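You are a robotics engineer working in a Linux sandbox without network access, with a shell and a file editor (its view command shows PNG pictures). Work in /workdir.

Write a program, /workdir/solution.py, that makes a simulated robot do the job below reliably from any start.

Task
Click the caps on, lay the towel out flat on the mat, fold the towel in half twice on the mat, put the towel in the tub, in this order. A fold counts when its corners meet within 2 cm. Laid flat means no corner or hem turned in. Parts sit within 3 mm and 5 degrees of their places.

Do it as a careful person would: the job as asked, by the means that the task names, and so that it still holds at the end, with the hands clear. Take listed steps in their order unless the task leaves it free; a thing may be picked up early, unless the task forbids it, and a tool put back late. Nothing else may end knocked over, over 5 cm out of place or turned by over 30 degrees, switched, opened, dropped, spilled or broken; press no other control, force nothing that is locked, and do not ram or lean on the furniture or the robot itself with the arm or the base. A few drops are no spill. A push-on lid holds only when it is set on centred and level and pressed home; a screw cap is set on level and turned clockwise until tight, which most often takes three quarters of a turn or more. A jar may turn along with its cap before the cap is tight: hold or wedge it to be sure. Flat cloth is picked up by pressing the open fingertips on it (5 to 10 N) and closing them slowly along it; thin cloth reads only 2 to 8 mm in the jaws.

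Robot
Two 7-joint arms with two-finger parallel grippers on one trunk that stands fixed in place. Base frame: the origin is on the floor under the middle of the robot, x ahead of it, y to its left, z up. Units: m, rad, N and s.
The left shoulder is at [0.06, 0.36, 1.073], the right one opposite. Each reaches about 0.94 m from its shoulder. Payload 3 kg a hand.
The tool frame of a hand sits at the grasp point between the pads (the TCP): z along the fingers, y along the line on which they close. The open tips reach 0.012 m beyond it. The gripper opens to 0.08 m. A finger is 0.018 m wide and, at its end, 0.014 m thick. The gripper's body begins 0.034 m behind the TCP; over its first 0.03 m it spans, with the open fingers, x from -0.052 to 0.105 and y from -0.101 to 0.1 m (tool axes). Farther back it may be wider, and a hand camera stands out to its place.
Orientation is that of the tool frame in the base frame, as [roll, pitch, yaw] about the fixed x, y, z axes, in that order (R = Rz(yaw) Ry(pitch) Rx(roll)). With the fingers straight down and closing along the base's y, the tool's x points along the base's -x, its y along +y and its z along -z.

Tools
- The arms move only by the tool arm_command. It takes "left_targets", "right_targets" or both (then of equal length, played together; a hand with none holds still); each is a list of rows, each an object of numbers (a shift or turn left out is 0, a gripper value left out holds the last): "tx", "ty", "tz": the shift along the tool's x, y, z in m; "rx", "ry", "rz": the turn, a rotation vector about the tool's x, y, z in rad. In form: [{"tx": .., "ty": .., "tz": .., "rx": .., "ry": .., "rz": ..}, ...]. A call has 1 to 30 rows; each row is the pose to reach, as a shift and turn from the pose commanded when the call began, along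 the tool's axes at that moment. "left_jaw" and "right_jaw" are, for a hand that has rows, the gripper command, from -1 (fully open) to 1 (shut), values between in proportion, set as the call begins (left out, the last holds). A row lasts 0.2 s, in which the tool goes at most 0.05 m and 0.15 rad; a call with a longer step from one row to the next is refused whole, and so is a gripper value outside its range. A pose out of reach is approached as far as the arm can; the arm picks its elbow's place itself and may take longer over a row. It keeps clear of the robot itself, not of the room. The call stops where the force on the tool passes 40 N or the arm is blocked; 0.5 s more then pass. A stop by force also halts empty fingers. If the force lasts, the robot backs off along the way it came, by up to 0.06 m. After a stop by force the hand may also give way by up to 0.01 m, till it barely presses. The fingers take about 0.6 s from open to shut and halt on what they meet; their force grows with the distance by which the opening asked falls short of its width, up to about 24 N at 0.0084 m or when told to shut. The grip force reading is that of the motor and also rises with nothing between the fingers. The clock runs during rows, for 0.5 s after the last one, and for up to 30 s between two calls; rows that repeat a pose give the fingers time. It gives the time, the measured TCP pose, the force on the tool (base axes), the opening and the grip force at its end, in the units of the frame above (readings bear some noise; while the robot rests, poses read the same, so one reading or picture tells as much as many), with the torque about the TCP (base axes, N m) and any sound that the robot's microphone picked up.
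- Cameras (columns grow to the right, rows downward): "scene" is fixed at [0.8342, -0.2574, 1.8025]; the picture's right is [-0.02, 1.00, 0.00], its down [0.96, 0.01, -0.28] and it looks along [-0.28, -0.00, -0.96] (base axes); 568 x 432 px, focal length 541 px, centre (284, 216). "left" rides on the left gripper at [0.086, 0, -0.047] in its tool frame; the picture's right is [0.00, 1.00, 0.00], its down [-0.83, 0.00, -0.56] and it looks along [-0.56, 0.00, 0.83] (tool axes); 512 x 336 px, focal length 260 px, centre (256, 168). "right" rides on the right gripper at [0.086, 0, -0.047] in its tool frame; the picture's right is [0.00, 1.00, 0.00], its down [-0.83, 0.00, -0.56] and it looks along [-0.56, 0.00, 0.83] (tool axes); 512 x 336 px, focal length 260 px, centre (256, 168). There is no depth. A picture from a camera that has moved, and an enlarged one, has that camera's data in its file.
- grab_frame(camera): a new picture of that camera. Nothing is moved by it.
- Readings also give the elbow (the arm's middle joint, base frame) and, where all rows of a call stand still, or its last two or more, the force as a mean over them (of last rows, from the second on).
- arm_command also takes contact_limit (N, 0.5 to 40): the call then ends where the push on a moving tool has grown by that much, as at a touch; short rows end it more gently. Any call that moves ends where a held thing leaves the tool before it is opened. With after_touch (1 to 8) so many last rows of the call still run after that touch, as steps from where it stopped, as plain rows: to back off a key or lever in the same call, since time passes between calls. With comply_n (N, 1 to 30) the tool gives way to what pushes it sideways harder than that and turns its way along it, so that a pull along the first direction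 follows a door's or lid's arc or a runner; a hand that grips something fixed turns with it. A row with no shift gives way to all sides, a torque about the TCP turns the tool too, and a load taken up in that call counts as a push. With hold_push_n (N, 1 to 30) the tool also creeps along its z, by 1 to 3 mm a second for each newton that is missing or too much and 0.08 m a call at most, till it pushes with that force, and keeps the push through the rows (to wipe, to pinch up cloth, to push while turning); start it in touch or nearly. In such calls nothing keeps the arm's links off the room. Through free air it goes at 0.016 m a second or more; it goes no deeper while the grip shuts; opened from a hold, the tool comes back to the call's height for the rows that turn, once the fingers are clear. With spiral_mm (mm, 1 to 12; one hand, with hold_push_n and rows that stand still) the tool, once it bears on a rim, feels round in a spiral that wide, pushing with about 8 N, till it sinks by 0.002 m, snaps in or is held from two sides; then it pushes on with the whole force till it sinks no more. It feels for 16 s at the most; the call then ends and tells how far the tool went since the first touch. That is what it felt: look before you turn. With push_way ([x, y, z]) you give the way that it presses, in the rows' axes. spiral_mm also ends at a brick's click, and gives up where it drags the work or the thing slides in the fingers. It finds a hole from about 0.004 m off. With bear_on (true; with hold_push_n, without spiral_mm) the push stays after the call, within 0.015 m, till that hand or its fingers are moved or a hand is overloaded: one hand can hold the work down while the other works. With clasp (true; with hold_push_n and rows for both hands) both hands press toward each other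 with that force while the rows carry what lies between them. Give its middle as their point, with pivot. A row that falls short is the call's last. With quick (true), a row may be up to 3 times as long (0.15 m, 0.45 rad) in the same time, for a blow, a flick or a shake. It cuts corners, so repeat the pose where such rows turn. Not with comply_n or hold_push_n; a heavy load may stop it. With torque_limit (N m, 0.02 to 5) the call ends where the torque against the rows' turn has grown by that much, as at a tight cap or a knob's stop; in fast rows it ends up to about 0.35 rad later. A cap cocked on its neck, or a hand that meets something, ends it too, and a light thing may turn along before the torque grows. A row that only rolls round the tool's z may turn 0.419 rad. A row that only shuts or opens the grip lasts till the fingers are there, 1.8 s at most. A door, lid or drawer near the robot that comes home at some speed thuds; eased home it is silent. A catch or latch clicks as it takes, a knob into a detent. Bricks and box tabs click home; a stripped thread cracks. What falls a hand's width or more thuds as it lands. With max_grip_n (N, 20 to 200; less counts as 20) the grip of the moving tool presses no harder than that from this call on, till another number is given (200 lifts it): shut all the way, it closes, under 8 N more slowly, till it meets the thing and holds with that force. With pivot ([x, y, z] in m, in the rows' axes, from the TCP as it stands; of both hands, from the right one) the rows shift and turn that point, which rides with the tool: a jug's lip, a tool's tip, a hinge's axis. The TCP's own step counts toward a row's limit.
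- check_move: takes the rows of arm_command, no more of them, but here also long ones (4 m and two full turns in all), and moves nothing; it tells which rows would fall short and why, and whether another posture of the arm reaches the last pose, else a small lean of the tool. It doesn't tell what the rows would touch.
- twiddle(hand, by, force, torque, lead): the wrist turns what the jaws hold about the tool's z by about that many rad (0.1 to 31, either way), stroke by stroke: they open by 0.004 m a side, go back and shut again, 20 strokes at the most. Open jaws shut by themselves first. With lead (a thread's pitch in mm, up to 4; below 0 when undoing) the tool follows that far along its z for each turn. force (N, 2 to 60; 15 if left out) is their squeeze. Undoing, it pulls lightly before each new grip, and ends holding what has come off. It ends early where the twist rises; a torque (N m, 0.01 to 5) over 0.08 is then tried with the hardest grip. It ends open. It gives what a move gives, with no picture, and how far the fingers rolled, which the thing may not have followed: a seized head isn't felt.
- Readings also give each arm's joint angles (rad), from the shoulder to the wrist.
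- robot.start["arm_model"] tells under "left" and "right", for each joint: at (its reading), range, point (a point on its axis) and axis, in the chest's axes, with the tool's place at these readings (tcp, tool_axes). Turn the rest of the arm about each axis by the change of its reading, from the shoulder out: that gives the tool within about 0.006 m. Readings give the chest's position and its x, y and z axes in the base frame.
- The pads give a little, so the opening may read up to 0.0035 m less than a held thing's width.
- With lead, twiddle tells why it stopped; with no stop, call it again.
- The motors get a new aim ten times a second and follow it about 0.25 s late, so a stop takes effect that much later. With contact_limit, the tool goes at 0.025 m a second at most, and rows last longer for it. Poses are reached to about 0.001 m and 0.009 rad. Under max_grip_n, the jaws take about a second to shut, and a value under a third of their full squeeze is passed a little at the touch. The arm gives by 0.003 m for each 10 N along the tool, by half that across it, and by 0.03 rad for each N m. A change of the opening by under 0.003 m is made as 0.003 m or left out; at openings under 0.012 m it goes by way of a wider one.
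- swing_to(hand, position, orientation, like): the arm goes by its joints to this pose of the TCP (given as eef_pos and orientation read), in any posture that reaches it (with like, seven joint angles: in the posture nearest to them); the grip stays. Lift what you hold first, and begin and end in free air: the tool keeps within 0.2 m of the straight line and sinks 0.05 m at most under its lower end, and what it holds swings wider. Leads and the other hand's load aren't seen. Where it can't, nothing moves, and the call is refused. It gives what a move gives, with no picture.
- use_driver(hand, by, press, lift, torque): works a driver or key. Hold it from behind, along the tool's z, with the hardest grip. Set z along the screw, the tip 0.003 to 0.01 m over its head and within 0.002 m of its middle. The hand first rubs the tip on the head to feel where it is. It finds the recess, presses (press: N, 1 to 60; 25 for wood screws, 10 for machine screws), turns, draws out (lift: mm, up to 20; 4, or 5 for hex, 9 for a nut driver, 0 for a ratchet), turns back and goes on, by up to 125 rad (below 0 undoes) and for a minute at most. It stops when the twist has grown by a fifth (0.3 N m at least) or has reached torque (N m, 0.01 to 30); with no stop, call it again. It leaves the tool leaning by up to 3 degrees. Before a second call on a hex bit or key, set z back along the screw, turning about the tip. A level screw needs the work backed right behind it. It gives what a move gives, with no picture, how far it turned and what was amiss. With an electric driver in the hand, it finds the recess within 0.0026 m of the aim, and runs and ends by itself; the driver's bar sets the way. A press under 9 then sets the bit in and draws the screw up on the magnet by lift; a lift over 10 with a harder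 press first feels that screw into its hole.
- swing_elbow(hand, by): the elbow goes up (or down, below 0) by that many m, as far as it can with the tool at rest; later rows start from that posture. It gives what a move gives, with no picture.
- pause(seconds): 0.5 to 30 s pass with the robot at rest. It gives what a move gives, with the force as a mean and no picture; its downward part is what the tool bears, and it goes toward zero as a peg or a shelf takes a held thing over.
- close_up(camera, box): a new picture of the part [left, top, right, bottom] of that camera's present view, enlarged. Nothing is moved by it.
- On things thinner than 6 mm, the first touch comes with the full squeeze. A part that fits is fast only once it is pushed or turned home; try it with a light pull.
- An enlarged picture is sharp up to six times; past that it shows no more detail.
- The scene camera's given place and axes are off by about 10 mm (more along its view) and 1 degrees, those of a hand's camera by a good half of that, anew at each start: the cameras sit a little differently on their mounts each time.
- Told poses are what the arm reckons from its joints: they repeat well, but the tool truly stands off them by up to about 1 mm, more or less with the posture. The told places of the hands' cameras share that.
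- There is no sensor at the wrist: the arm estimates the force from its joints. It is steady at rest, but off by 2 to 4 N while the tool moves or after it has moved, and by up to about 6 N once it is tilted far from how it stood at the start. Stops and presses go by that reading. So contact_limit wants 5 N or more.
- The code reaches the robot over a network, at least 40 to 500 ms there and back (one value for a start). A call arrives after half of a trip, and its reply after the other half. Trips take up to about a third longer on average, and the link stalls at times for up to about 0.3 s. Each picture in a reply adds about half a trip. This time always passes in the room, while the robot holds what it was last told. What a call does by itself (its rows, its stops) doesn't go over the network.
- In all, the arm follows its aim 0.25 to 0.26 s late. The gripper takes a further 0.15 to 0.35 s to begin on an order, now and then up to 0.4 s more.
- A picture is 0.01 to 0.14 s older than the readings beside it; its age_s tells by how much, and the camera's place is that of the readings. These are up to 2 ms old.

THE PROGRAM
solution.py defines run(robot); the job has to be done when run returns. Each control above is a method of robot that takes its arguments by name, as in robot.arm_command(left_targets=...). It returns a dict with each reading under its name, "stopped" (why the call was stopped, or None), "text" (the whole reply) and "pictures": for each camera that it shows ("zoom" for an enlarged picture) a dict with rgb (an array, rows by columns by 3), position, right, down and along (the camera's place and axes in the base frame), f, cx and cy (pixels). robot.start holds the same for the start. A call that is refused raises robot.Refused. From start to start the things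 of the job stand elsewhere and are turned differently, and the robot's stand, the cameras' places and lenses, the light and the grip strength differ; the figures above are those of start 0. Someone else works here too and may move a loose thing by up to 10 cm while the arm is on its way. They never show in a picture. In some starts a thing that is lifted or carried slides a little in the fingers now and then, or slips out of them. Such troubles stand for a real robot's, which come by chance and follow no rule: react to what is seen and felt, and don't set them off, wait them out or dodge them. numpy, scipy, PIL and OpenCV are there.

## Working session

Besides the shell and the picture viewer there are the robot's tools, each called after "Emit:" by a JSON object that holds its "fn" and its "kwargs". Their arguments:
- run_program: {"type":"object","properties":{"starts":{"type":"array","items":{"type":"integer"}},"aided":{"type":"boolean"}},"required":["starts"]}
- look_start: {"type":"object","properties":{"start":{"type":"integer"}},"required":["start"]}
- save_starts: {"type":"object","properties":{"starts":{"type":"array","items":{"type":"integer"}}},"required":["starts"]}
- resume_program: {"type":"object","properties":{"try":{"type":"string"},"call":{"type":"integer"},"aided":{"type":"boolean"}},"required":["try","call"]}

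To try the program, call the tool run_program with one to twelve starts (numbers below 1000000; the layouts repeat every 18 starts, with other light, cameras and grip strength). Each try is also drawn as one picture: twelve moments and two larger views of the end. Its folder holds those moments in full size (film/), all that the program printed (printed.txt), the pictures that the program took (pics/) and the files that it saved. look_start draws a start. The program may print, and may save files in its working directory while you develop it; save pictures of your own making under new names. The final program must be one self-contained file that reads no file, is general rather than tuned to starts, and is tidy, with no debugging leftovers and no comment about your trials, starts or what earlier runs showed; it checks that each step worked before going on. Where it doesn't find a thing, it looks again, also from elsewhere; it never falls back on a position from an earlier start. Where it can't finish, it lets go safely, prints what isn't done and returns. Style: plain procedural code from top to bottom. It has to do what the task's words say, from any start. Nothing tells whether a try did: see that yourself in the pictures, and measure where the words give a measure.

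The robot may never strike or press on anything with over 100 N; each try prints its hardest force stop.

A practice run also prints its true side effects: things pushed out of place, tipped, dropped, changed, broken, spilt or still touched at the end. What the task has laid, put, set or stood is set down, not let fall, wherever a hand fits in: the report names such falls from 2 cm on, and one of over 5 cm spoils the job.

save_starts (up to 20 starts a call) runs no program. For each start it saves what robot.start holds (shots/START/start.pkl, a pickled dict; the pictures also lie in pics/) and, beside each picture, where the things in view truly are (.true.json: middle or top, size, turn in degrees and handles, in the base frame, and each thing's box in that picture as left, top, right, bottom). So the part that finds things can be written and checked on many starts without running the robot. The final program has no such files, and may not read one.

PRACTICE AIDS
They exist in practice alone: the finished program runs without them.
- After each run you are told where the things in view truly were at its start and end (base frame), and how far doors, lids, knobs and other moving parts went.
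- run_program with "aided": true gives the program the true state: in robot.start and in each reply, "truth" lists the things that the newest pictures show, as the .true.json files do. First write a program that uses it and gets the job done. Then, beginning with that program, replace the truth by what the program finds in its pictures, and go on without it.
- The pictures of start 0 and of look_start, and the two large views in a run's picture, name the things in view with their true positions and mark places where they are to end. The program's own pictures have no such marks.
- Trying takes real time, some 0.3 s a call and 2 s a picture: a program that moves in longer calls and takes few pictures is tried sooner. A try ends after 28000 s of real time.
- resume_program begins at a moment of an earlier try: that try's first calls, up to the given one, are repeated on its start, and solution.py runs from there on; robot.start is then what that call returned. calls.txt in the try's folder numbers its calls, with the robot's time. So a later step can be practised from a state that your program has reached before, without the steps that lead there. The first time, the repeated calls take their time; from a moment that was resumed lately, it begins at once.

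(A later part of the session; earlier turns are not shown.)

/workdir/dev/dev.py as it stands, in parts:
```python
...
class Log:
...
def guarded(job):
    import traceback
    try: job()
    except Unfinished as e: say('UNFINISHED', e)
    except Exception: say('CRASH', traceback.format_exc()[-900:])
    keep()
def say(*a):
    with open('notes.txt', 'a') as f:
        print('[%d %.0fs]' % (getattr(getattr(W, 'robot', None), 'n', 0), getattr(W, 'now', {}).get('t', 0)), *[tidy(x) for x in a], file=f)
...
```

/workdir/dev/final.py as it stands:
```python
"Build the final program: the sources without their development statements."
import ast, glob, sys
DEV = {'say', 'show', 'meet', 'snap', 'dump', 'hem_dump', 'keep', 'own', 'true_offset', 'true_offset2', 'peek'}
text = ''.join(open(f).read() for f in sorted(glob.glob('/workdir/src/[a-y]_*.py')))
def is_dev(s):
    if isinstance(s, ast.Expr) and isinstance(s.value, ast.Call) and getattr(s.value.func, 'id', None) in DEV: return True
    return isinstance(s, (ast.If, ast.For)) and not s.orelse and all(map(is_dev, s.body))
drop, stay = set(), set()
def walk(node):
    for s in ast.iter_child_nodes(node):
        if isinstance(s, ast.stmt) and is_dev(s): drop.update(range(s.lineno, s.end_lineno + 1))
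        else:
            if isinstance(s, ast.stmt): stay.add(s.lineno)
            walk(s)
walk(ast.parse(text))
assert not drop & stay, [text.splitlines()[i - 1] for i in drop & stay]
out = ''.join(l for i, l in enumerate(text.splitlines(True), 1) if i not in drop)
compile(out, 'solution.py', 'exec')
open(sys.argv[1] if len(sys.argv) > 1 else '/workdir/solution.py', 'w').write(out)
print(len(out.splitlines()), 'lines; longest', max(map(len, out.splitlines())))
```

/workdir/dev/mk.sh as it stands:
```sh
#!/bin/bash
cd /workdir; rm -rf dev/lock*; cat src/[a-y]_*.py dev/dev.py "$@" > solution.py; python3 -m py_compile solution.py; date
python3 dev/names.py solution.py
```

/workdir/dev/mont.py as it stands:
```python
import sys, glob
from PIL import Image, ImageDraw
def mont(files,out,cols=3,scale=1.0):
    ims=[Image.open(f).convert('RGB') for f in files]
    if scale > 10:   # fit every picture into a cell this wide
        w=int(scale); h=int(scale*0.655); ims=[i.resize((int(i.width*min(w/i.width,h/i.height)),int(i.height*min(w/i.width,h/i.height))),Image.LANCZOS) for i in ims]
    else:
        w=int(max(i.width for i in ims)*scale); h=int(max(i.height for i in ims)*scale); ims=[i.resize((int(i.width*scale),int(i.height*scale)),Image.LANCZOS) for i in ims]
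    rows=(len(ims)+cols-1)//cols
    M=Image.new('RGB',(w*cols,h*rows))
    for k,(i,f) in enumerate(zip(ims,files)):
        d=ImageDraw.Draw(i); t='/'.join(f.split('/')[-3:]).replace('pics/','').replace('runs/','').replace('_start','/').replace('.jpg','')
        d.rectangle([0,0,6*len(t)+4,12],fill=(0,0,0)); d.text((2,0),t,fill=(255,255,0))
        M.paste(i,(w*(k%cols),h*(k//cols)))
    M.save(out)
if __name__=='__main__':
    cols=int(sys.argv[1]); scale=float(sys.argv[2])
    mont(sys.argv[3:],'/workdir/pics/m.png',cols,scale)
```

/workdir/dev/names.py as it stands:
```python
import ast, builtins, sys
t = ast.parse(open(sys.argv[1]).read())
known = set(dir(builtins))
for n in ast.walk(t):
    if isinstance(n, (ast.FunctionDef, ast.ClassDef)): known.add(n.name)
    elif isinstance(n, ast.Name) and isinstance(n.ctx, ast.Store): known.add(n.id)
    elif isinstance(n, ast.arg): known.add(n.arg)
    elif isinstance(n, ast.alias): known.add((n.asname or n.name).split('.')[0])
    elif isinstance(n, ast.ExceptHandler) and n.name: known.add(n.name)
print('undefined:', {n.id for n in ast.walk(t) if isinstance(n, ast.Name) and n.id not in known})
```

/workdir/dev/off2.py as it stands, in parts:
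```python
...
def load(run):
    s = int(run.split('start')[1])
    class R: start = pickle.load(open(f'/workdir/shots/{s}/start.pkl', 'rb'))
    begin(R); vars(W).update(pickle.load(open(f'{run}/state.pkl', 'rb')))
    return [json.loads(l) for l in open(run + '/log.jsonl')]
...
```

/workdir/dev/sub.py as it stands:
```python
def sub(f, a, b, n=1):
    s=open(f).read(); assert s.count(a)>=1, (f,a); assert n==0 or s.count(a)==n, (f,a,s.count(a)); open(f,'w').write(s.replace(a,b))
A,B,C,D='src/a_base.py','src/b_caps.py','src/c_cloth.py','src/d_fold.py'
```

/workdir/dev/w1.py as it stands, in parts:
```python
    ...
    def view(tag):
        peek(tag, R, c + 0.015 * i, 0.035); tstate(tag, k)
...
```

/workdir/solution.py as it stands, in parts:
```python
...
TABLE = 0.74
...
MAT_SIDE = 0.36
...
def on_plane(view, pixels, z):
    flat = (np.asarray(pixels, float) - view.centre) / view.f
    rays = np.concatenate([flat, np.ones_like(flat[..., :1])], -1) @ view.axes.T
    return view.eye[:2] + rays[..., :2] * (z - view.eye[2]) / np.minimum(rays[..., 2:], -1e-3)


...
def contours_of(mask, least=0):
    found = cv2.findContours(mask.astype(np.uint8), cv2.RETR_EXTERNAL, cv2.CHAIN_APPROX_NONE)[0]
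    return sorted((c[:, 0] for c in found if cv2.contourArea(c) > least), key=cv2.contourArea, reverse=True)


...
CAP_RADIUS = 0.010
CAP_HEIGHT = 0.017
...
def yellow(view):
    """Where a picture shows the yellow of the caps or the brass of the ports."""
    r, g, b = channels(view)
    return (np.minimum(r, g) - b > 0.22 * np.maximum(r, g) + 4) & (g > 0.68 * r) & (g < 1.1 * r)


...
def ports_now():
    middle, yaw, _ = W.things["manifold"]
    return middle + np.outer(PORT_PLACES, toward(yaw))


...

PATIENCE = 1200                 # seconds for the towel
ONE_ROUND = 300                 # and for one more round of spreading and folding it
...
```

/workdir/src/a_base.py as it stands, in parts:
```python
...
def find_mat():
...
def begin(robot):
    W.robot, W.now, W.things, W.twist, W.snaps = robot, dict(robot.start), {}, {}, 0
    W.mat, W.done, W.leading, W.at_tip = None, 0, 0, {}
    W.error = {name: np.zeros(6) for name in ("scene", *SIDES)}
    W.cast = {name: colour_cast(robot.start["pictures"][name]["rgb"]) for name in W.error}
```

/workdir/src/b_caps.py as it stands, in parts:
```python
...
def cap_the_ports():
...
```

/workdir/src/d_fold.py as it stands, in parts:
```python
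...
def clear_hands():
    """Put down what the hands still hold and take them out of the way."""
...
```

View /workdir/pics/m206.png

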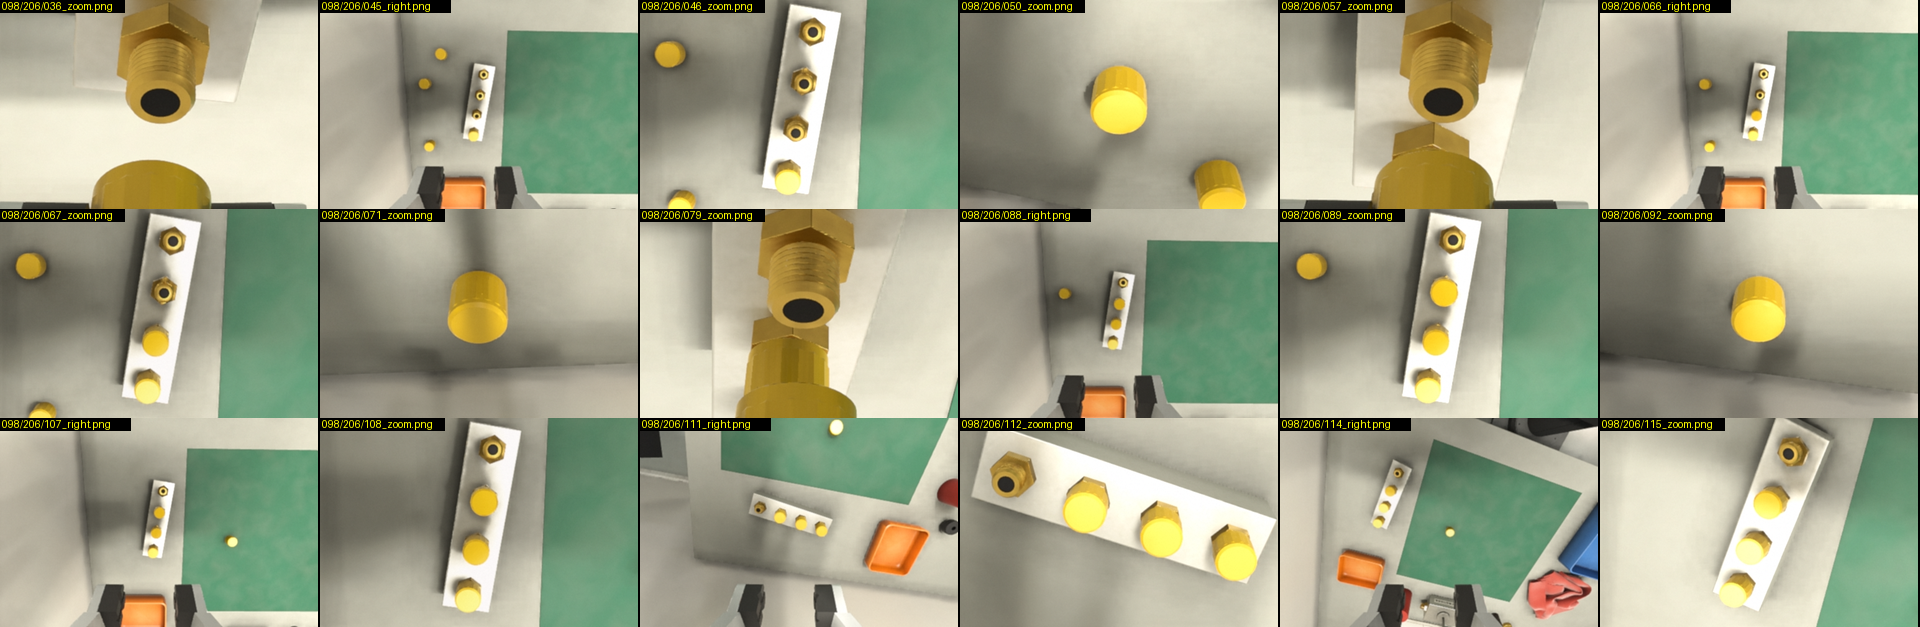

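View /workdir/pics/m.png

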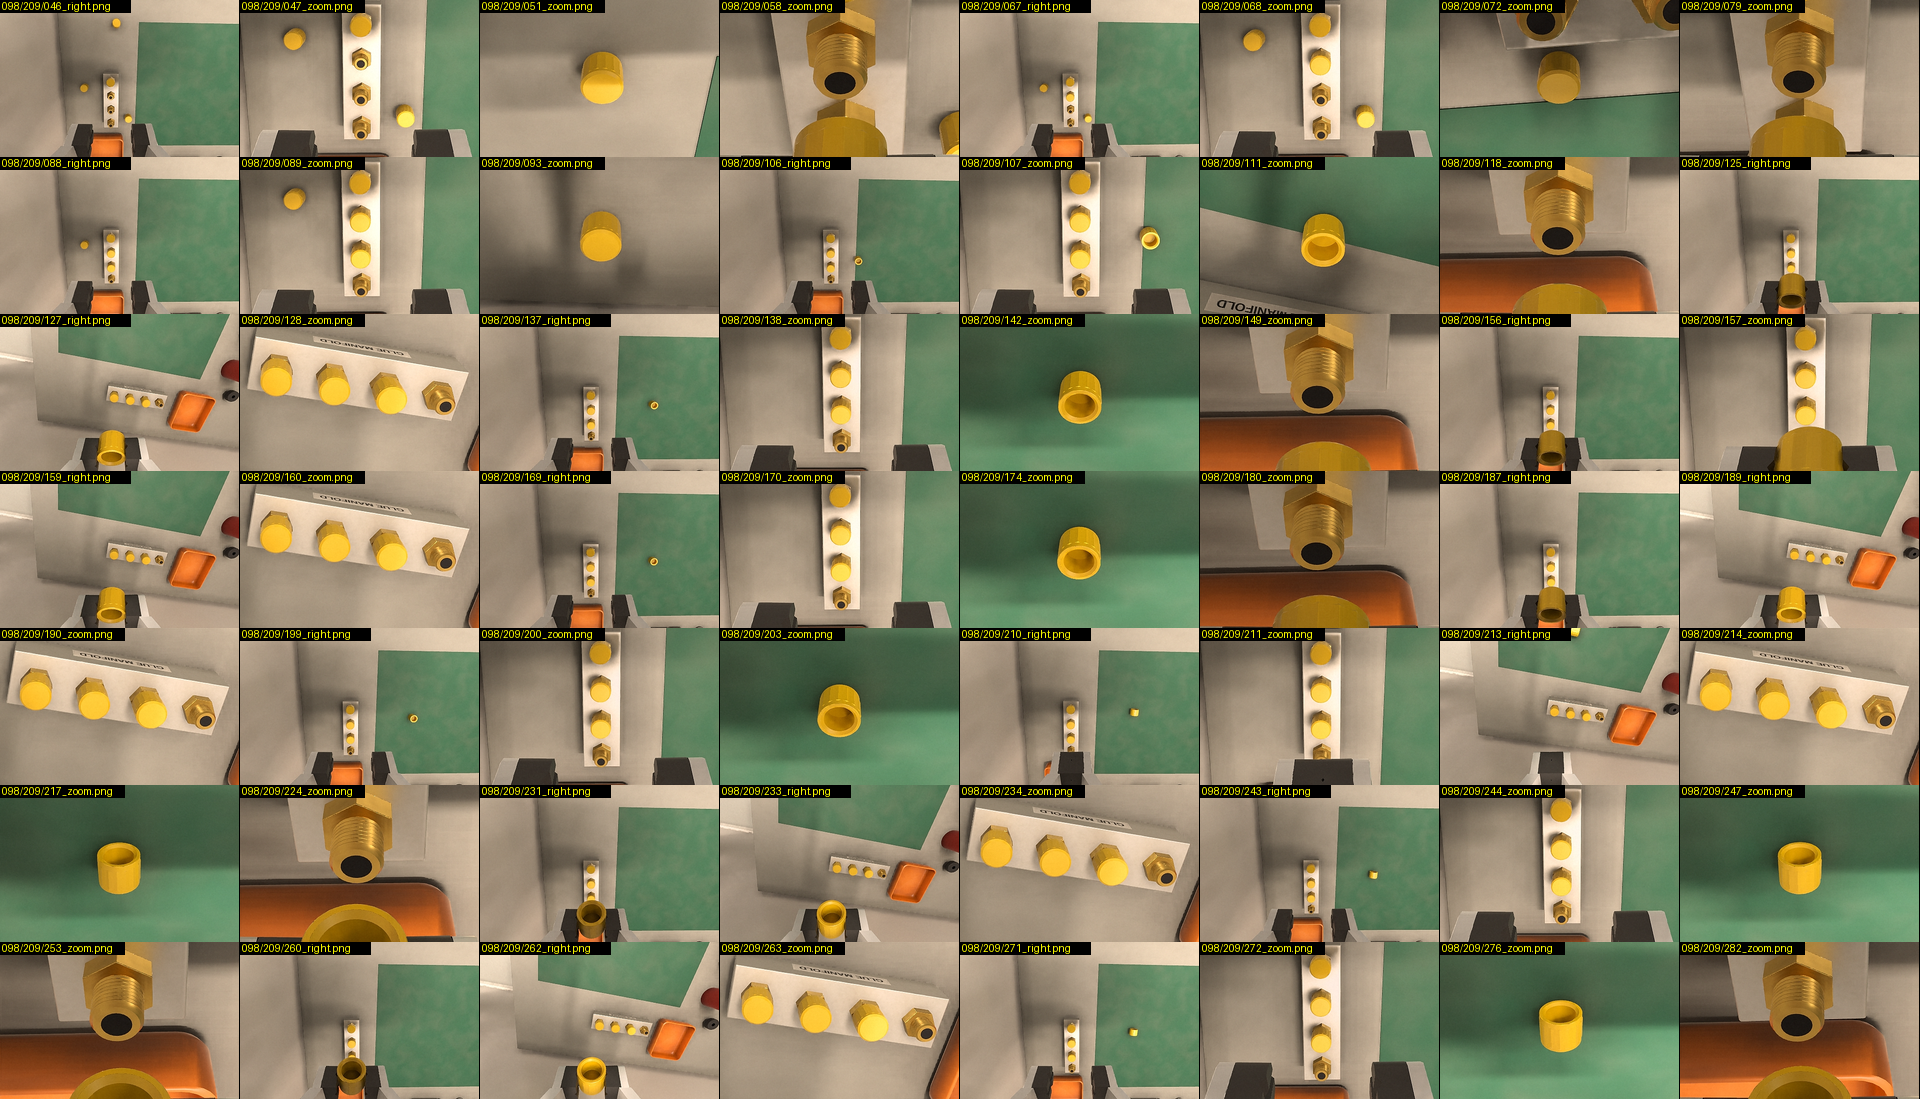

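```bash
cd /workdir; grep -n "def channels" -A8 solution.py; grep -n "def find_caps" -A3 solution.py; grep -n "yellow(" solution.py; cat runs/098_start206/pics/107_right.json; python3 - <<'EOF'
import cv2,numpy as np
np.set_printoptions(linewidth=250)
ims=[]
for n,(x,y) in (('107',(372,198)),('111',(314,15)),('114',(272,183))):
    im=cv2.imread(f'runs/098_start206/pics/{n}_right.png')
    c=im[max(y-15,0):max(y-15,0)+30,x-15:x+15]; ims.append(cv2.resize(c,(300,300),interpolation=0))
    print(n, im[y,x-10:x+11:2,::-1].tolist())
cv2.imwrite('pics/m.png',np.hstack(ims))
EOF
```

```text
429:def channels(view):
430-    smooth = cv2.GaussianBlur(view.rgb.astype(np.float32), (0, 0), 0.7) / W.cast[view.camera]
431-    return smooth[..., 0], smooth[..., 1], smooth[..., 2]
432-
433-
434-def contours_of(mask, least=0):
435-    found = cv2.findContours(mask.astype(np.uint8), cv2.RETR_EXTERNAL, cv2.CHAIN_APPROX_NONE)[0]
436-    return sorted((c[:, 0] for c in found if cv2.contourArea(c) > least), key=cv2.contourArea, reverse=True)
437-
614:def find_caps(view, middle, reach, cell):
615-    """The loose caps within reach of a point: where a cap's foot and its top would both be yellow."""
616-    mask = yellow(view)
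617-    for port in ports_now():
536:def yellow(view):
587:    spots = from_above(view, np.float32(yellow(view)), corner, (0.56, 0.5), PORT_TOP - 0.008, cell)
616:    mask = yellow(view)
{"position": [0.392, -0.5456, 1.074], "right": [0.002, 1.0, -0.001], "down": [0.9795, -0.0018, 0.2012], "along": [0.2012, -0.0014, -0.9795], "f": 259.8, "cx": 256.0, "cy": 168.0, "age_s": 0.038}107 [[113, 113, 59], [129, 110, 23], [190, 168, 54], [255, 254, 148], [255, 255, 172], [255, 255, 176], [254, 254, 174], [255, 255, 175], [255, 255, 176], [255, 255, 173], [188, 200, 133]]
111 [[127, 123, 53], [242, 231, 143], [255, 255, 221], [255, 254, 240], [255, 255, 240], [255, 255, 240], [254, 254, 237], [255, 254, 236], [255, 255, 235], [255, 255, 234], [255, 255, 222]]
114 [[95, 137, 105], [97, 132, 98], [145, 152, 93], [243, 232, 146], [253, 248, 167], [250, 247, 169], [250, 246, 169], [251, 248, 171], [253, 248, 166], [210, 209, 134], [114, 138, 96]]
```

View /workdir/pics/m.png

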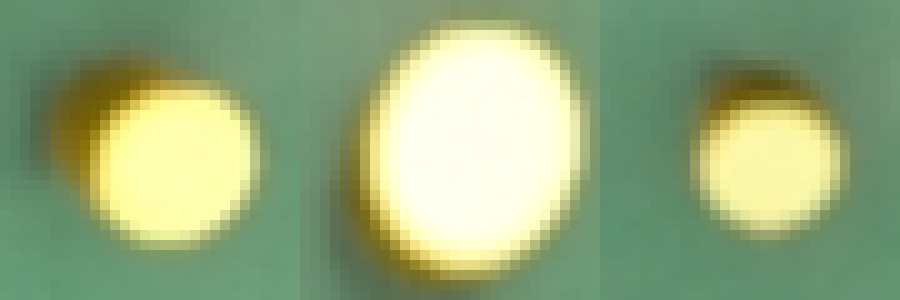

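```bash
cd /workdir; python3 - <<'EOF'
import cv2,numpy as np,glob,json
for s in (205,207):
    out=[]
    for f in sorted(glob.glob(f'runs/098_start{s}/pics/*_right.png')):
        d=json.load(open(f[:-4]+'.json')); p=d.get('position') or d.get('pos') or [0,0,2]
        if int(f.split('/')[-1].split('_')[0])>115 and p[2]>1.0:
            im=cv2.resize(cv2.imread(f),(200,131),interpolation=cv2.INTER_AREA); cv2.putText(im,f.split('/')[-1][:4],(2,12),0,0.45,(0,255,255)); out.append(im)
    out+= [out[0]*0]*(-len(out)%10)
    cv2.imwrite(f'pics/m{s}.png',np.vstack([np.hstack(out[i:i+10]) for i in range(0,len(out),10)]))
EOF
```

```text
(no output)
```

View /workdir/pics/m205.png

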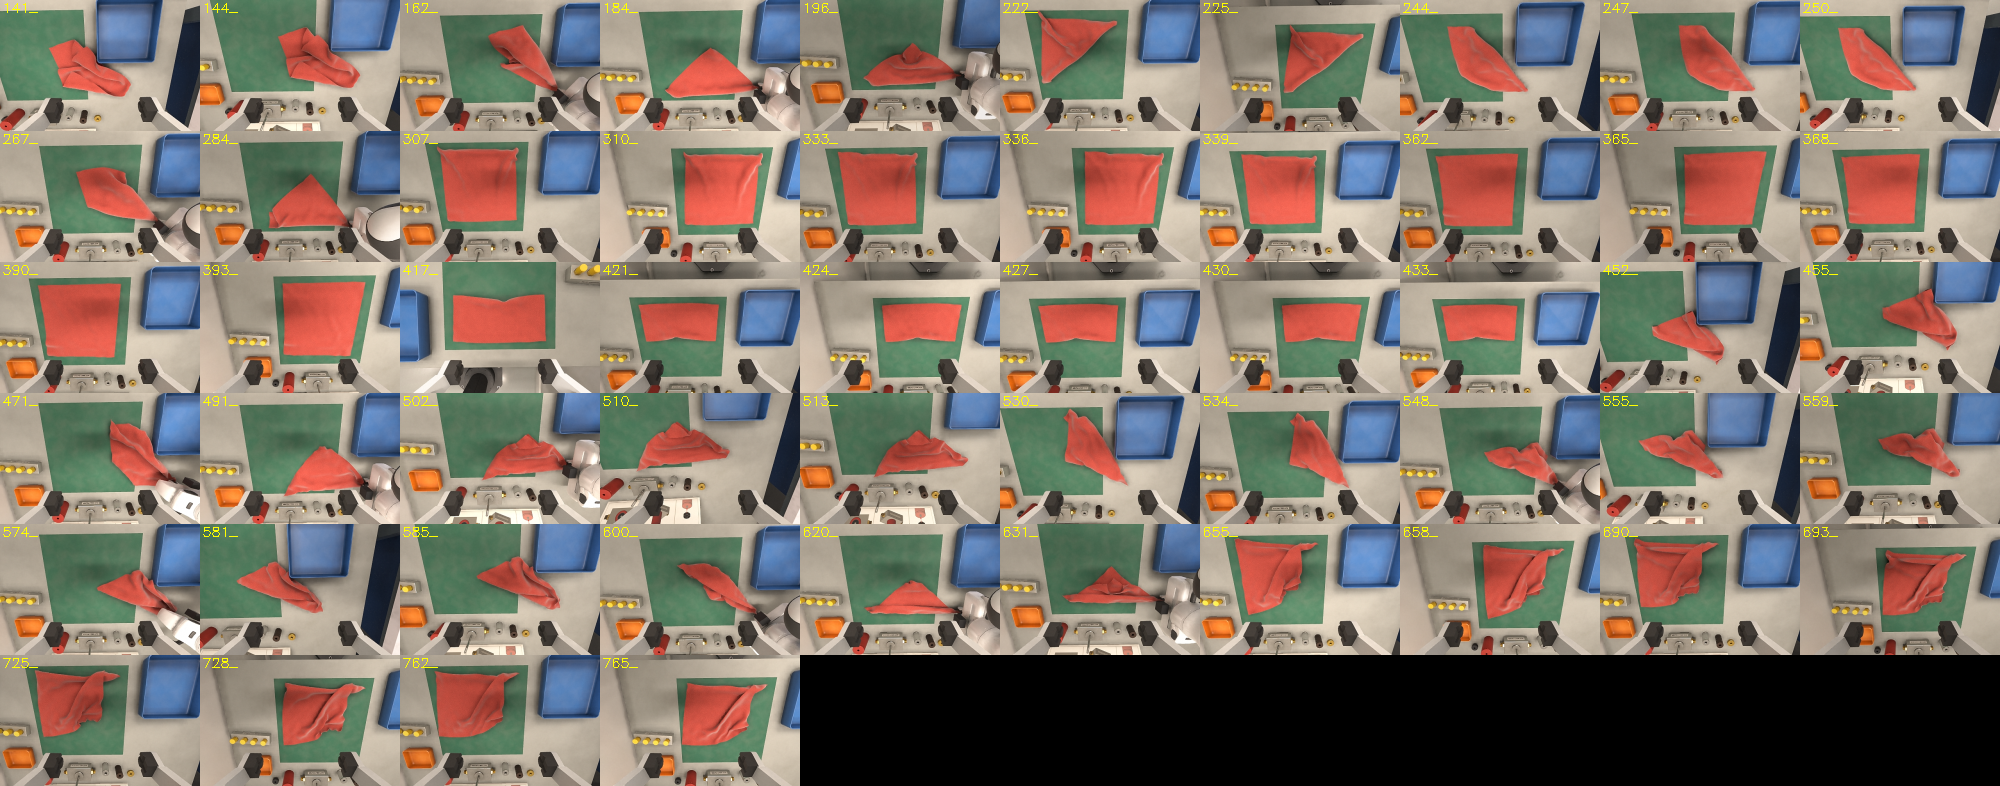

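View /workdir/pics/m207.png

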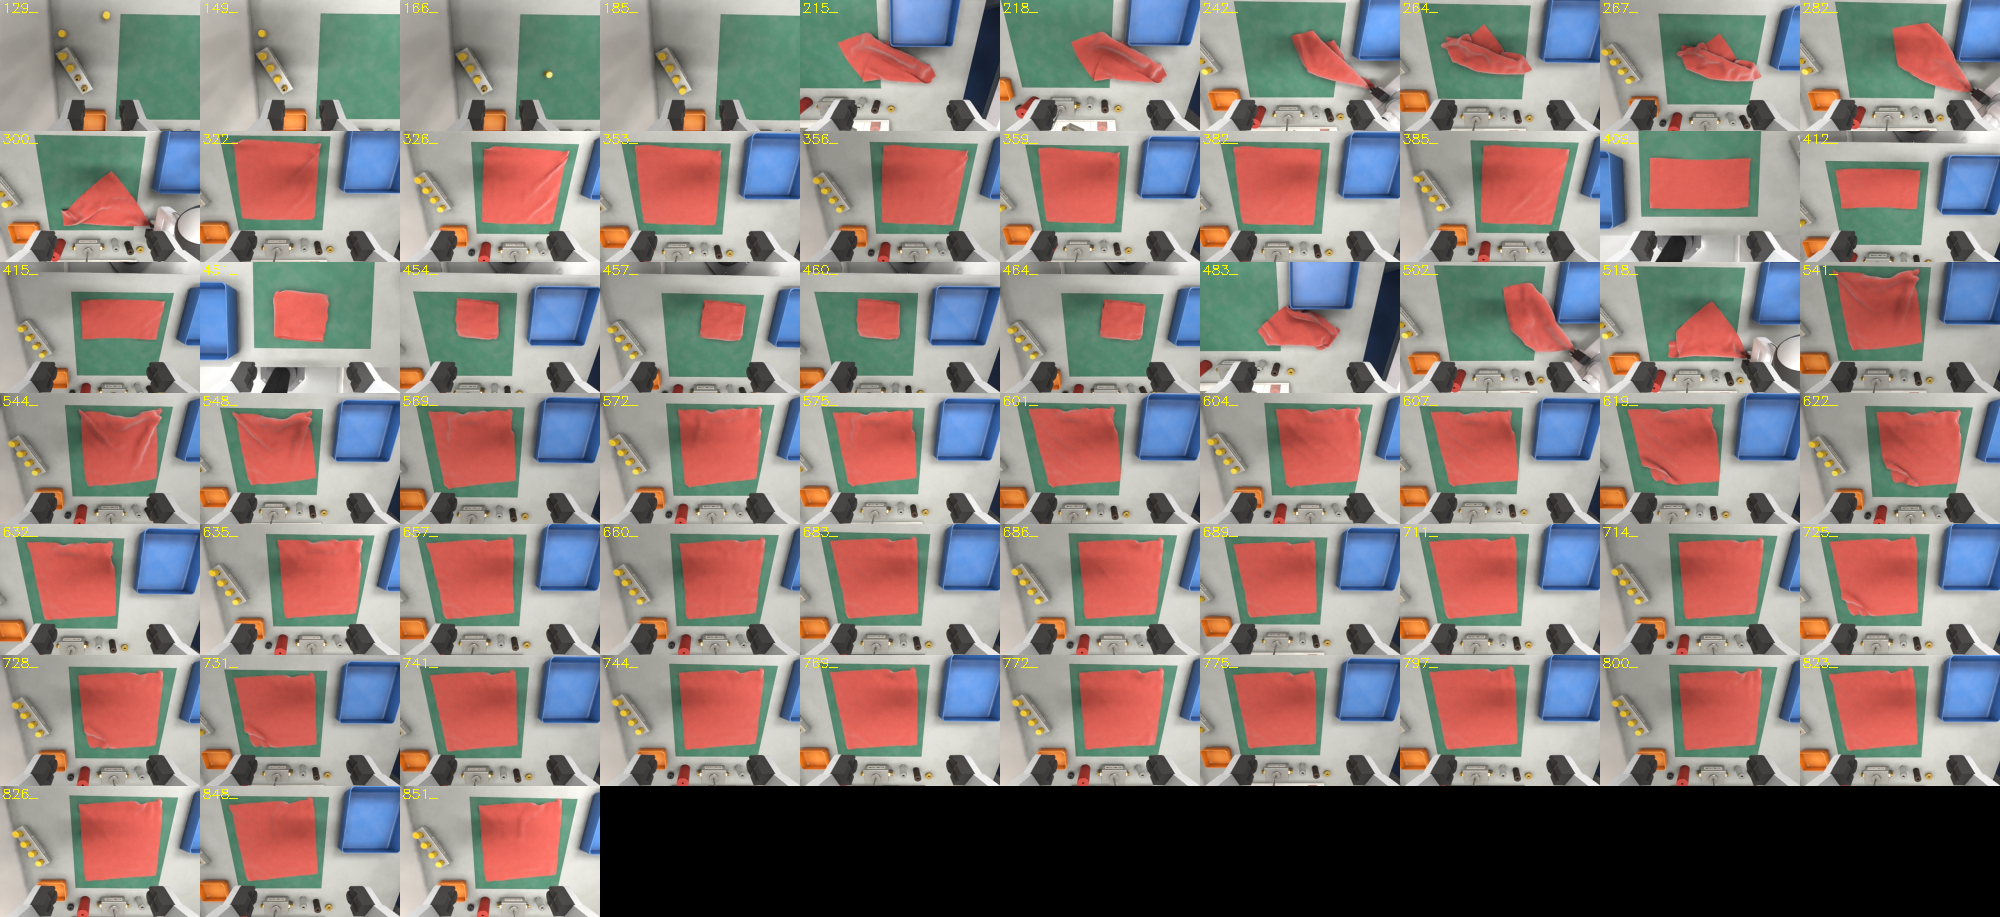

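```bash
cd /workdir; cat > /tmp/e5.py <<'EOF'
exec(open('dev/sub.py').read())
sub(B, '''def find_caps(view, middle, reach, cell):
''', '''def bleached_tops(view):
    """Where a picture shows the tops of caps that stand on the dark mat and are too bright to keep their colour."""
    mask = np.zeros(view.rgb.shape[:2], np.uint8)
    for patch in contours_of(view.rgb[..., :2].min(-1) > 225, 20):
        middle, radius = cv2.minEnclosingCircle(np.float32(on_plane(view, patch, TABLE + CAP_HEIGHT)))
        if (abs(radius - CAP_RADIUS) < 0.003 and abs(middle - W.mat).max() < MAT_SIDE / 2 - 0.02
                and np.linalg.norm(ports_now() - middle, axis=1).min() > 0.04):
            cv2.fillConvexPoly(mask, cv2.convexHull(patch), 1)
    return cv2.dilate(mask, np.ones((3, 3), np.uint8)) > 0


def find_caps(view, middle, reach, cell):
''')
sub(B, '''    mask = yellow(view)
    for port''', '''    mask = yellow(view) | bleached_tops(view)
    for port''')
sub(D, 'PATIENCE = 1200', 'PATIENCE = 3000')
EOF
python3 /tmp/e5.py; python3 dev/final.py && python3 dev/names.py solution.py; awk 'length>120' solution.py; cp solution.py dev/final_099.py; grep -n "W.cast" solution.py; grep -n "def ports_now" -A4 solution.py
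cat > /tmp/t3.py <<'EOF'
import glob,json,sys,cv2,numpy as np
np.set_printoptions(precision=3,suppress=True)
G=[]
for f in ('dev/final_098.py','solution.py'):
    g={}; exec(open(f).read(),g); G.append(g)
S={206:((0.49,-0.305),(0.448,-0.54,-9)),207:((0.59,-0.205),(0.58,-0.519,-151)),209:((0.59,-0.205),(0.615,-0.455,180)),200:((0.54,-0.155),(0.471,-0.351,-74)),204:((0.49,-0.405),(0.508,-0.645,-156)),211:((0.54,-0.155),(0.59,-0.35,-138)),208:((0.64,-0.305),(0.615,-0.501,-143))}
def load(f):
    d={k:(np.array(v) if isinstance(v,list) else v) for k,v in json.load(open(f[:-4]+'.json')).items()}; d['rgb']=cv2.imread(f)[...,::-1].copy(); return d
for s,(mat,m) in S.items():
    fs=sorted(glob.glob(f'runs/098_start{s}/pics/*_right.png')+glob.glob(f'runs/098_start{s}/pics/*_zoom.png'))
    cast=G[0]['colour_cast'](cv2.imread(f'runs/098_start{s}/pics/000_right.png')[...,::-1]); n=0
    for g in G:
        W=g['W']; W.mat=np.array(mat); W.cast={'right':cast}; W.error={'right':np.zeros(6)}; W.now={'right_finger_gap':0.08}
        W.things={'manifold':(np.array(m[:2]),np.radians(m[2]),g['MANIFOLD'])}
    for f in fs:
        k=int(f.split('/')[-1][:3])
        if not 20<=k<=(290 if s==209 else 190): continue
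        v=G[1]['corrected'](load(f),'right'); n+=1
        if G[1]['bleached_tops'](v).any():
            print(s,f[-14:],*[np.array(g['find_caps'](v,np.array(mat)+[-0.05,-0.12],0.3,0.001)).round(3).tolist() for g in G])
    print(s,n,'pictures')
EOF
OMP_NUM_THREADS=1 timeout 40 python3 /tmp/t3.py
```

```text
1944 lines; longest 120
undefined: set()
430:    smooth = cv2.GaussianBlur(view.rgb.astype(np.float32), (0, 0), 0.7) / W.cast[view.camera]
520:    W.cast = {name: colour_cast(robot.start["pictures"][name]["rgb"]) for name in W.error}
609:def ports_now():
610-    middle, yaw, _ = W.things["manifold"]
611-    return middle + np.outer(PORT_PLACES, toward(yaw))
612-
613-
206 /107_right.png [] [[0.5, -0.393]]
206 /111_right.png [] [[0.488, -0.392]]
206 /114_right.png [] [[0.502, -0.392]]
206 22 pictures
207 /087_right.png [[0.566, -0.434], [0.408, -0.427], [0.585, -0.283], [0.46, -0.561]] [[0.566, -0.434], [0.408, -0.427], [0.585, -0.282], [0.46, -0.561]]
207 /166_right.png [[0.588, -0.284]] [[0.588, -0.283]]
207 32 pictures
209 /137_right.png [[0.594, -0.293]] [[0.595, -0.292]]
209 /199_right.png [[0.591, -0.294]] [[0.592, -0.292]]
209 /210_right.png [[0.574, -0.292]] [[0.574, -0.291]]
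209 /213_right.png [[0.562, -0.289]] [[0.562, -0.288]]
209 /243_right.png [[0.591, -0.293]] [[0.591, -0.292]]
209 /271_right.png [[0.591, -0.293], [0.585, -0.468]] [[0.592, -0.291], [0.585, -0.468]]
209 61 pictures
200 25 pictures
204 /094_right.png [[0.492, -0.494]] [[0.493, -0.493]]
204 /097_right.png [[0.584, -0.72]] [[0.495, -0.493], [0.584, -0.72]]
204 /139_right.png [[0.492, -0.493]] [[0.492, -0.493]]
204 /146_right.png [[0.469, -0.408]] [[0.47, -0.406]]
204 37 pictures
211 27 pictures
208 24 pictures
```

```bash
cd /workdir; cat > dev/w9.py <<'EOF'
def run(robot):
    begin(Log(robot)); W.cap = 190
    def job():
        find_mat(); say('calibrated')
        cap_the_ports(); say('CAPS', W.snaps); clear_hands()
    guarded(job)
EOF
bash dev/mk.sh dev/zm.py dev/w9.py
```

```text
undefined: set()
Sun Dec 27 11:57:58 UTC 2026
```

Emit:
{"fn": "run_program", "kwargs": {"starts": [206,212,216], "aided": true}}

```text
start 206: the program ran to its end; ended at 191 s after 124 calls; force stops 0; side effects: none; picture: runs/099_start206/film.png
truly, at the start (base frame, m): glue manifold middle [0.451, -0.539, 0.763], turned -9.0 degrees; yellow port cap middle [0.357, -0.612, 0.749], turned 35.0 degrees; yellow port cap middle [0.571, -0.567, 0.749], turned 46.0 degrees; yellow port cap middle [0.414, -0.646, 0.749], turned 119.0 degrees; yellow port cap middle [0.546, -0.642, 0.749], turned 9.0 degrees; towel middle [0.588, -0.02, 0.755], its own corners [[0.57, -0.016, 0.741], [0.535, -0.076, 0.755], [0.553, -0.078, 0.753], [0.633, 0.084, 0.741]], 28% lying open; mat top [0.49, -0.305, 0.741], turned -90.0 degrees; tub top [0.39, 0.02, 0.744], turned -90.0 degrees; tub middle [0.39, 0.02, 0.765], turned -90.0 degrees; burnt screen middle [0.74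, -0.145, 0.765], turned -90.0 degrees; new screen middle [0.725, -0.205, 0.765], turned -90.0 degrees; rubber stamp middle [0.44, 0.305, 0.918], turned -90.0 degrees; screen retainer middle [0.77, -0.085, 0.745], turned -90.0 degrees; test record slip middle [0.325, 0.29, 0.881], its own corners [[0.275, 0.324, 0.88], [0.275, 0.256, 0.881], [0.375, 0.256, 0.88], [0.375, 0.324, 0.88]], 100% lying open
truly, at the end (base frame, m): glue manifold middle [0.391, -0.56, 0.763], turned -9.0 degrees; yellow port cap middle [0.372, -0.557, 0.784], turned 129.0 degrees; yellow port cap middle [0.447, -0.569, 0.784], turned 31.0 degrees; yellow port cap middle [0.335, -0.552, 0.784], turned -163.0 degrees; yellow port cap middle [0.41, -0.563, 0.784], turned 100.0 degrees; towel middle [0.588, -0.02, 0.755], its own corners [[0.57, -0.016, 0.741], [0.535, -0.076, 0.755], [0.553, -0.078, 0.753], [0.633, 0.084, 0.741]], 28% lying open; mat top [0.49, -0.305, 0.741], turned -90.0 degrees; tub top [0.39, 0.02, 0.744], turned -90.0 degrees; rubber stamp middle [0.44, 0.305, 0.918], turned -90.0 degrees; test record slip middle [0.325, 0.29, 0.881], its own corners [[0.275, 0.324, 0.88], [0.275, 0.256, 0.881], [0.375, 0.256, 0.88], [0.375, 0.324, 0.88]], 100% lying open; test record slip middle [0.329, 0.362, 0.881], its own corners [[0.279, 0.396, 0.88], [0.279, 0.328, 0.88], [0.379, 0.328, 0.88], [0.379, 0.396, 0.88]], 100% lying open; scrap tray middle [0.67, -0.575, 0.755], turned -90.0 degrees; tub middle [0.39, 0.02, 0.765], turned -90.0 degrees; filter bell middle [0.735, -0.445, 0.777], turned -90.0 degrees

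start 212: the program ran to its end; ended at 140 s after 91 calls; force stops 0; side effects: none; picture: runs/099_start212/film.png
truly, at the start (base frame, m): glue manifold middle [0.454, -0.49, 0.763], turned 92.0 degrees; yellow port cap middle [0.579, -0.521, 0.749], turned 92.0 degrees; yellow port cap middle [0.635, -0.436, 0.749], turned -162.0 degrees; yellow port cap middle [0.399, -0.492, 0.749], turned 37.0 degrees; yellow port cap middle [0.587, -0.446, 0.749], turned 100.0 degrees; towel middle [0.733, 0.128, 0.758], its own corners [[0.714, 0.118, 0.741], [0.708, 0.055, 0.756], [0.716, 0.069, 0.768], [0.732, 0.246, 0.741]], 26% lying open; mat top [0.59, -0.205, 0.741], turned -90.0 degrees; tub top [0.49, 0.12, 0.744], turned -90.0 degrees; tub middle [0.49, 0.12, 0.765], turned -90.0 degrees; new screen middle [0.825, -0.105, 0.765], turned -90.0 degrees; burnt screen middle [0.84, -0.045, 0.765], turned -90.0 degrees
truly, at the end (base frame, m): glue manifold middle [0.454, -0.49, 0.763], turned 92.0 degrees; yellow port cap middle [0.453, -0.471, 0.784], turned 100.0 degrees; yellow port cap middle [0.457, -0.547, 0.784], turned 56.0 degrees; yellow port cap middle [0.452, -0.434, 0.784], turned 116.0 degrees; yellow port cap middle [0.455, -0.509, 0.784], turned 43.0 degrees; towel middle [0.733, 0.128, 0.758], its own corners [[0.714, 0.118, 0.741], [0.708, 0.055, 0.756], [0.716, 0.069, 0.768], [0.732, 0.246, 0.741]], 26% lying open; mat top [0.59, -0.205, 0.741], turned -90.0 degrees; tub top [0.49, 0.12, 0.744], turned -90.0 degrees; test record slip middle [0.425, 0.39, 0.881], its own corners [[0.375, 0.424, 0.88], [0.375, 0.356, 0.881], [0.475, 0.356, 0.88], [0.475, 0.424, 0.88]], 100% lying open; tub middle [0.49, 0.12, 0.765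], turned -90.0 degrees; scrap tray middle [0.77, -0.475, 0.755], turned -90.0 degrees

start 216: the program ran to its end; ended at 192 s after 102 calls; force stops 0; side effects: none; picture: runs/099_start216/film.png
truly, at the start (base frame, m): glue manifold middle [0.608, -0.524, 0.763], turned 174.0 degrees; yellow port cap middle [0.719, -0.497, 0.749], turned -79.0 degrees; yellow port cap middle [0.585, -0.6, 0.749], turned -129.0 degrees; yellow port cap middle [0.468, -0.465, 0.749], turned 120.0 degrees; yellow port cap middle [0.453, -0.558, 0.749], turned -37.0 degrees; towel middle [0.77, 0.027, 0.756], its own corners [[0.745, 0.028, 0.741], [0.714, -0.04, 0.756], [0.729, 0.003, 0.777], [0.832, 0.138, 0.741]], 28% lying open; mat top [0.64, -0.255, 0.741], turned -90.0 degrees; tub top [0.54, 0.07, 0.744], turned -90.0 degrees; tub middle [0.54, 0.07, 0.765], turned -90.0 degrees; test record slip middle [0.475, 0.34, 0.881], its own corners [[0.425, 0.374, 0.88], [0.425, 0.306, 0.881], [0.525, 0.306, 0.88], [0.525, 0.374, 0.88]], 100% lying open; burnt screen middle [0.89, -0.095, 0.765], turned -90.0 degrees; new screen middle [0.875, -0.155, 0.765], turned -90.0 degrees
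truly, at the end (base frame, m): glue manifold middle [0.611, -0.525, 0.763], turned 174.0 degrees; yellow port cap middle [0.63, -0.527, 0.784], turned -76.0 degrees; yellow port cap middle [0.554, -0.519, 0.784], turned -39.0 degrees; yellow port cap middle [0.667, -0.531, 0.784], turned 121.0 degrees; yellow port cap middle [0.592, -0.523, 0.784], turned 55.0 degrees; towel middle [0.77, 0.027, 0.756], its own corners [[0.745, 0.028, 0.741], [0.714, -0.04, 0.756], [0.729, 0.003, 0.777], [0.832, 0.138, 0.741]], 28% lying open; mat top [0.64, -0.255, 0.741], turned -90.0 degrees; tub top [0.54, 0.07, 0.744], turned -90.0 degrees; test record slip middle [0.475, 0.34, 0.881], its own corners [[0.425, 0.374, 0.88], [0.425, 0.306, 0.881], [0.525, 0.306, 0.88], [0.525, 0.374, 0.88]], 100% lying open; scrap tray middle [0.82, -0.525, 0.755], turned -90.0 degrees; filter bell middle [0.885, -0.395, 0.777], turned -90.0 degrees; black thumb nut middle [0.915, -0.46, 0.749], turned -90.0 degrees; tub middle [0.54, 0.07, 0.765], turned -90.0 degrees; glue filter base middle [0.895, -0.27, 0.803], turned -90.0 degrees
```

```bash
cd /workdir; cp dev/final_099.py solution.py; for d in runs/099_*; do echo $d; grep -v POSTURE $d/notes.txt | cut -c1-110 | tail -12; done; diff dev/final_098.py solution.py
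```

```text
runs/099_start206
[89 140s] pressed {} 3 r z39.1 F25.3 gap18.9 
[95 146s] survey 1 ((0.414,-0.647)) 3 F
[95 146s] aside <xy=[ 0.414 -0.647] z=0.761 shy=0.004 lean=0 yaw=-1.4 tuck=0 merit=-0.002758>
[98 151s] seen ([-0.001  0.001])
[100 156s] took r z8.7 F1.0 gap18.9 
[111 169s] survey 1 ((0.495,-0.385)) 3 F
[111 169s] plan <xy=[ 0.495 -0.385] z=0.757 shy=0 lean=0 yaw=-0.025 tuck=0 merit=0.01199> <xy=[ 0.336 -0.552] 
[114 174s] seen ([-0.001 -0.002])
[116 179s] took r z5.5 F1.3 gap18.9 
[120 183s] bore [-0.001  0.   ]
[121 188s] touch 4 r z38.2 F-0.4 gap18.9 STOP
[124 190s] UNFINISHED cap
runs/099_start212
[65 98s] bore [-0.  0.]
[66 103s] touch 3 r z39.9 F-2.0 gap18.8 STOP
[72 108s] survey 1 ((0.399,-0.492)) 3 F
[72 108s] plan <xy=[ 0.399 -0.492] z=0.757 shy=0 lean=0.2 yaw=-0.275 tuck=0.2 merit=0.005095> <xy=[ 0.453 -0.4
[75 113s] seen ([-0. -0.])
[77 118s] took r z6.1 F0.2 gap18.8 
[82 125s] bore [-0.    -0.001]
[83 129s] touch 3 r z50.7 F1.8 gap18.8 STOP
[84 129s] ODD row 10 (right hand): it sank and bears again, or is held from tw 
[84 131s] pressed {'spiral_mm': 4} 4 r z41.3 F1.0 gap18.8 STOP
[90 137s] survey 0 () 4 F
[90 137s] CAPS 4
runs/099_start216
[72 132s] survey 1 ((0.586,-0.601)) 3 F
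[72 132s] aside <xy=[ 0.586 -0.601] z=0.761 shy=0.004 lean=0.2 yaw=-1.65 tuck=0 merit=-0.005215>
[75 139s] seen ([-0.001 -0.   ])
[77 145s] took r z10.6 F2.2 gap19.1 
[87 160s] survey 1 ((0.644,-0.334)) 3 F
[87 160s] plan <xy=[ 0.644 -0.334] z=0.757 shy=0 lean=0 yaw=-0.025 tuck=0 merit=0.01199> <xy=[ 0.555 -0.52 ] z
[90 166s] seen ([ 0.    -0.002])
[92 172s] took r z4.9 F0.7 gap19.3 
[96 176s] bore [-0.  0.]
[97 182s] touch 3 r z40.7 F1.0 gap19.2 STOP
[98 185s] pressed {} 4 r z35.2 F23.8 gap19.3 
[102 189s] UNFINISHED cap
613a614,624
> def bleached_tops(view):
>     """Where a picture shows the tops of caps that stand on the dark mat and are too bright to keep their colour."""
>     mask = np.zeros(view.rgb.shape[:2], np.uint8)
>     for patch in contours_of(view.rgb[..., :2].min(-1) > 225, 20):
>         middle, radius = cv2.minEnclosingCircle(np.float32(on_plane(view, patch, TABLE + CAP_HEIGHT)))
>         if (abs(radius - CAP_RADIUS) < 0.003 and abs(middle - W.mat).max() < MAT_SIDE / 2 - 0.02
>                 and np.linalg.norm(ports_now() - middle, axis=1).min() > 0.04):
>             cv2.fillConvexPoly(mask, cv2.convexHull(patch), 1)
>     return cv2.dilate(mask, np.ones((3, 3), np.uint8)) > 0
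> 
> 
616c627
<     mask = yellow(view)
---
>     mask = yellow(view) | bleached_tops(view)
1879c1890
< PATIENCE = 1200                 # seconds for the towel
---
> PATIENCE = 3000                 # seconds for the towel
```

```bash
cd /workdir; python3 - <<'EOF'
import numpy as np, itertools, ast
C={200:[[0.385,0.098,0.755],[0.383,0.094,0.748],[0.369,0.097,0.748],[0.368,0.107,0.745]],
201:[[0.375,0.095,0.746],[0.376,0.102,0.745],[0.394,0.097,0.759],[0.386,0.099,0.765]],
202:[[0.339,-0.157,0.761],[0.331,-0.164,0.749],[0.325,-0.159,0.75],[0.325,-0.154,0.748]],
203:[[0.383,0.008,0.752],[0.388,-0.007,0.747],[0.381,-0.005,0.746],[0.381,0.003,0.745]],
204:[[0.337,-0.157,0.755],[0.335,-0.158,0.747],[0.329,-0.156,0.746],[0.328,-0.147,0.745]],
208:[[0.483,-0.055,0.755],[0.479,-0.057,0.749],[0.468,-0.052,0.753],[0.466,-0.045,0.748]],
210:[[0.484,-0.002,0.755],[0.476,-0.007,0.75],[0.474,-0.004,0.75],[0.472,0.004,0.746]],
211:[[0.384,0.095,0.754],[0.381,0.091,0.752],[0.376,0.095,0.753],[0.373,0.103,0.747]]}
for s,c in C.items():
    c=np.array(c); print(s,*['%.1f'%(1000*max(np.linalg.norm((a-b)[:k]) for a,b in itertools.combinations(c,2))) for k in (2,3)])
ast.parse(open('solution.py').read())
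EOF
python3 dev/names.py solution.py; cmp solution.py dev/final_099.py && echo final; grep -nE "open\(|\bsay\(|truth|pickle|imwrite" solution.py; tail -22 solution.py; python3 dev/mont.py 4 480 runs/098_start{200,201,202,203,204,208,210,211}/film.png
```

```text
200 19.8 21.7
201 19.1 23.3
202 14.3 19.3
203 15.8 16.6
204 13.5 16.8
208 19.7 20.9
210 13.4 16.2
211 14.4 15.3
undefined: set()
final
    if W.mat is not None:
        if full:
            put_down(full)
        park("right", "left")


def run(robot):
    steps = ("click the caps on", "lay the towel out flat", "fold it twice", "put it in the tub")
    begin(robot)
    try:
        find_mat()
        cap_the_ports()
        W.done, W.deadline = 1, W.now["t"] + PATIENCE
        do_the_towel()
        W.done = len(steps)
    except Exception as trouble:        # whatever has gone wrong, the hands still have to let go
        print(f"Stopped: {trouble}.")
    try:
        clear_hands()
    except robot.Refused as refusal:
        print(f"The hands could not be taken away: {refusal}.")
    print("The job is done." if W.done == len(steps) else f"Not done: {', '.join(steps[W.done:])}.")
```

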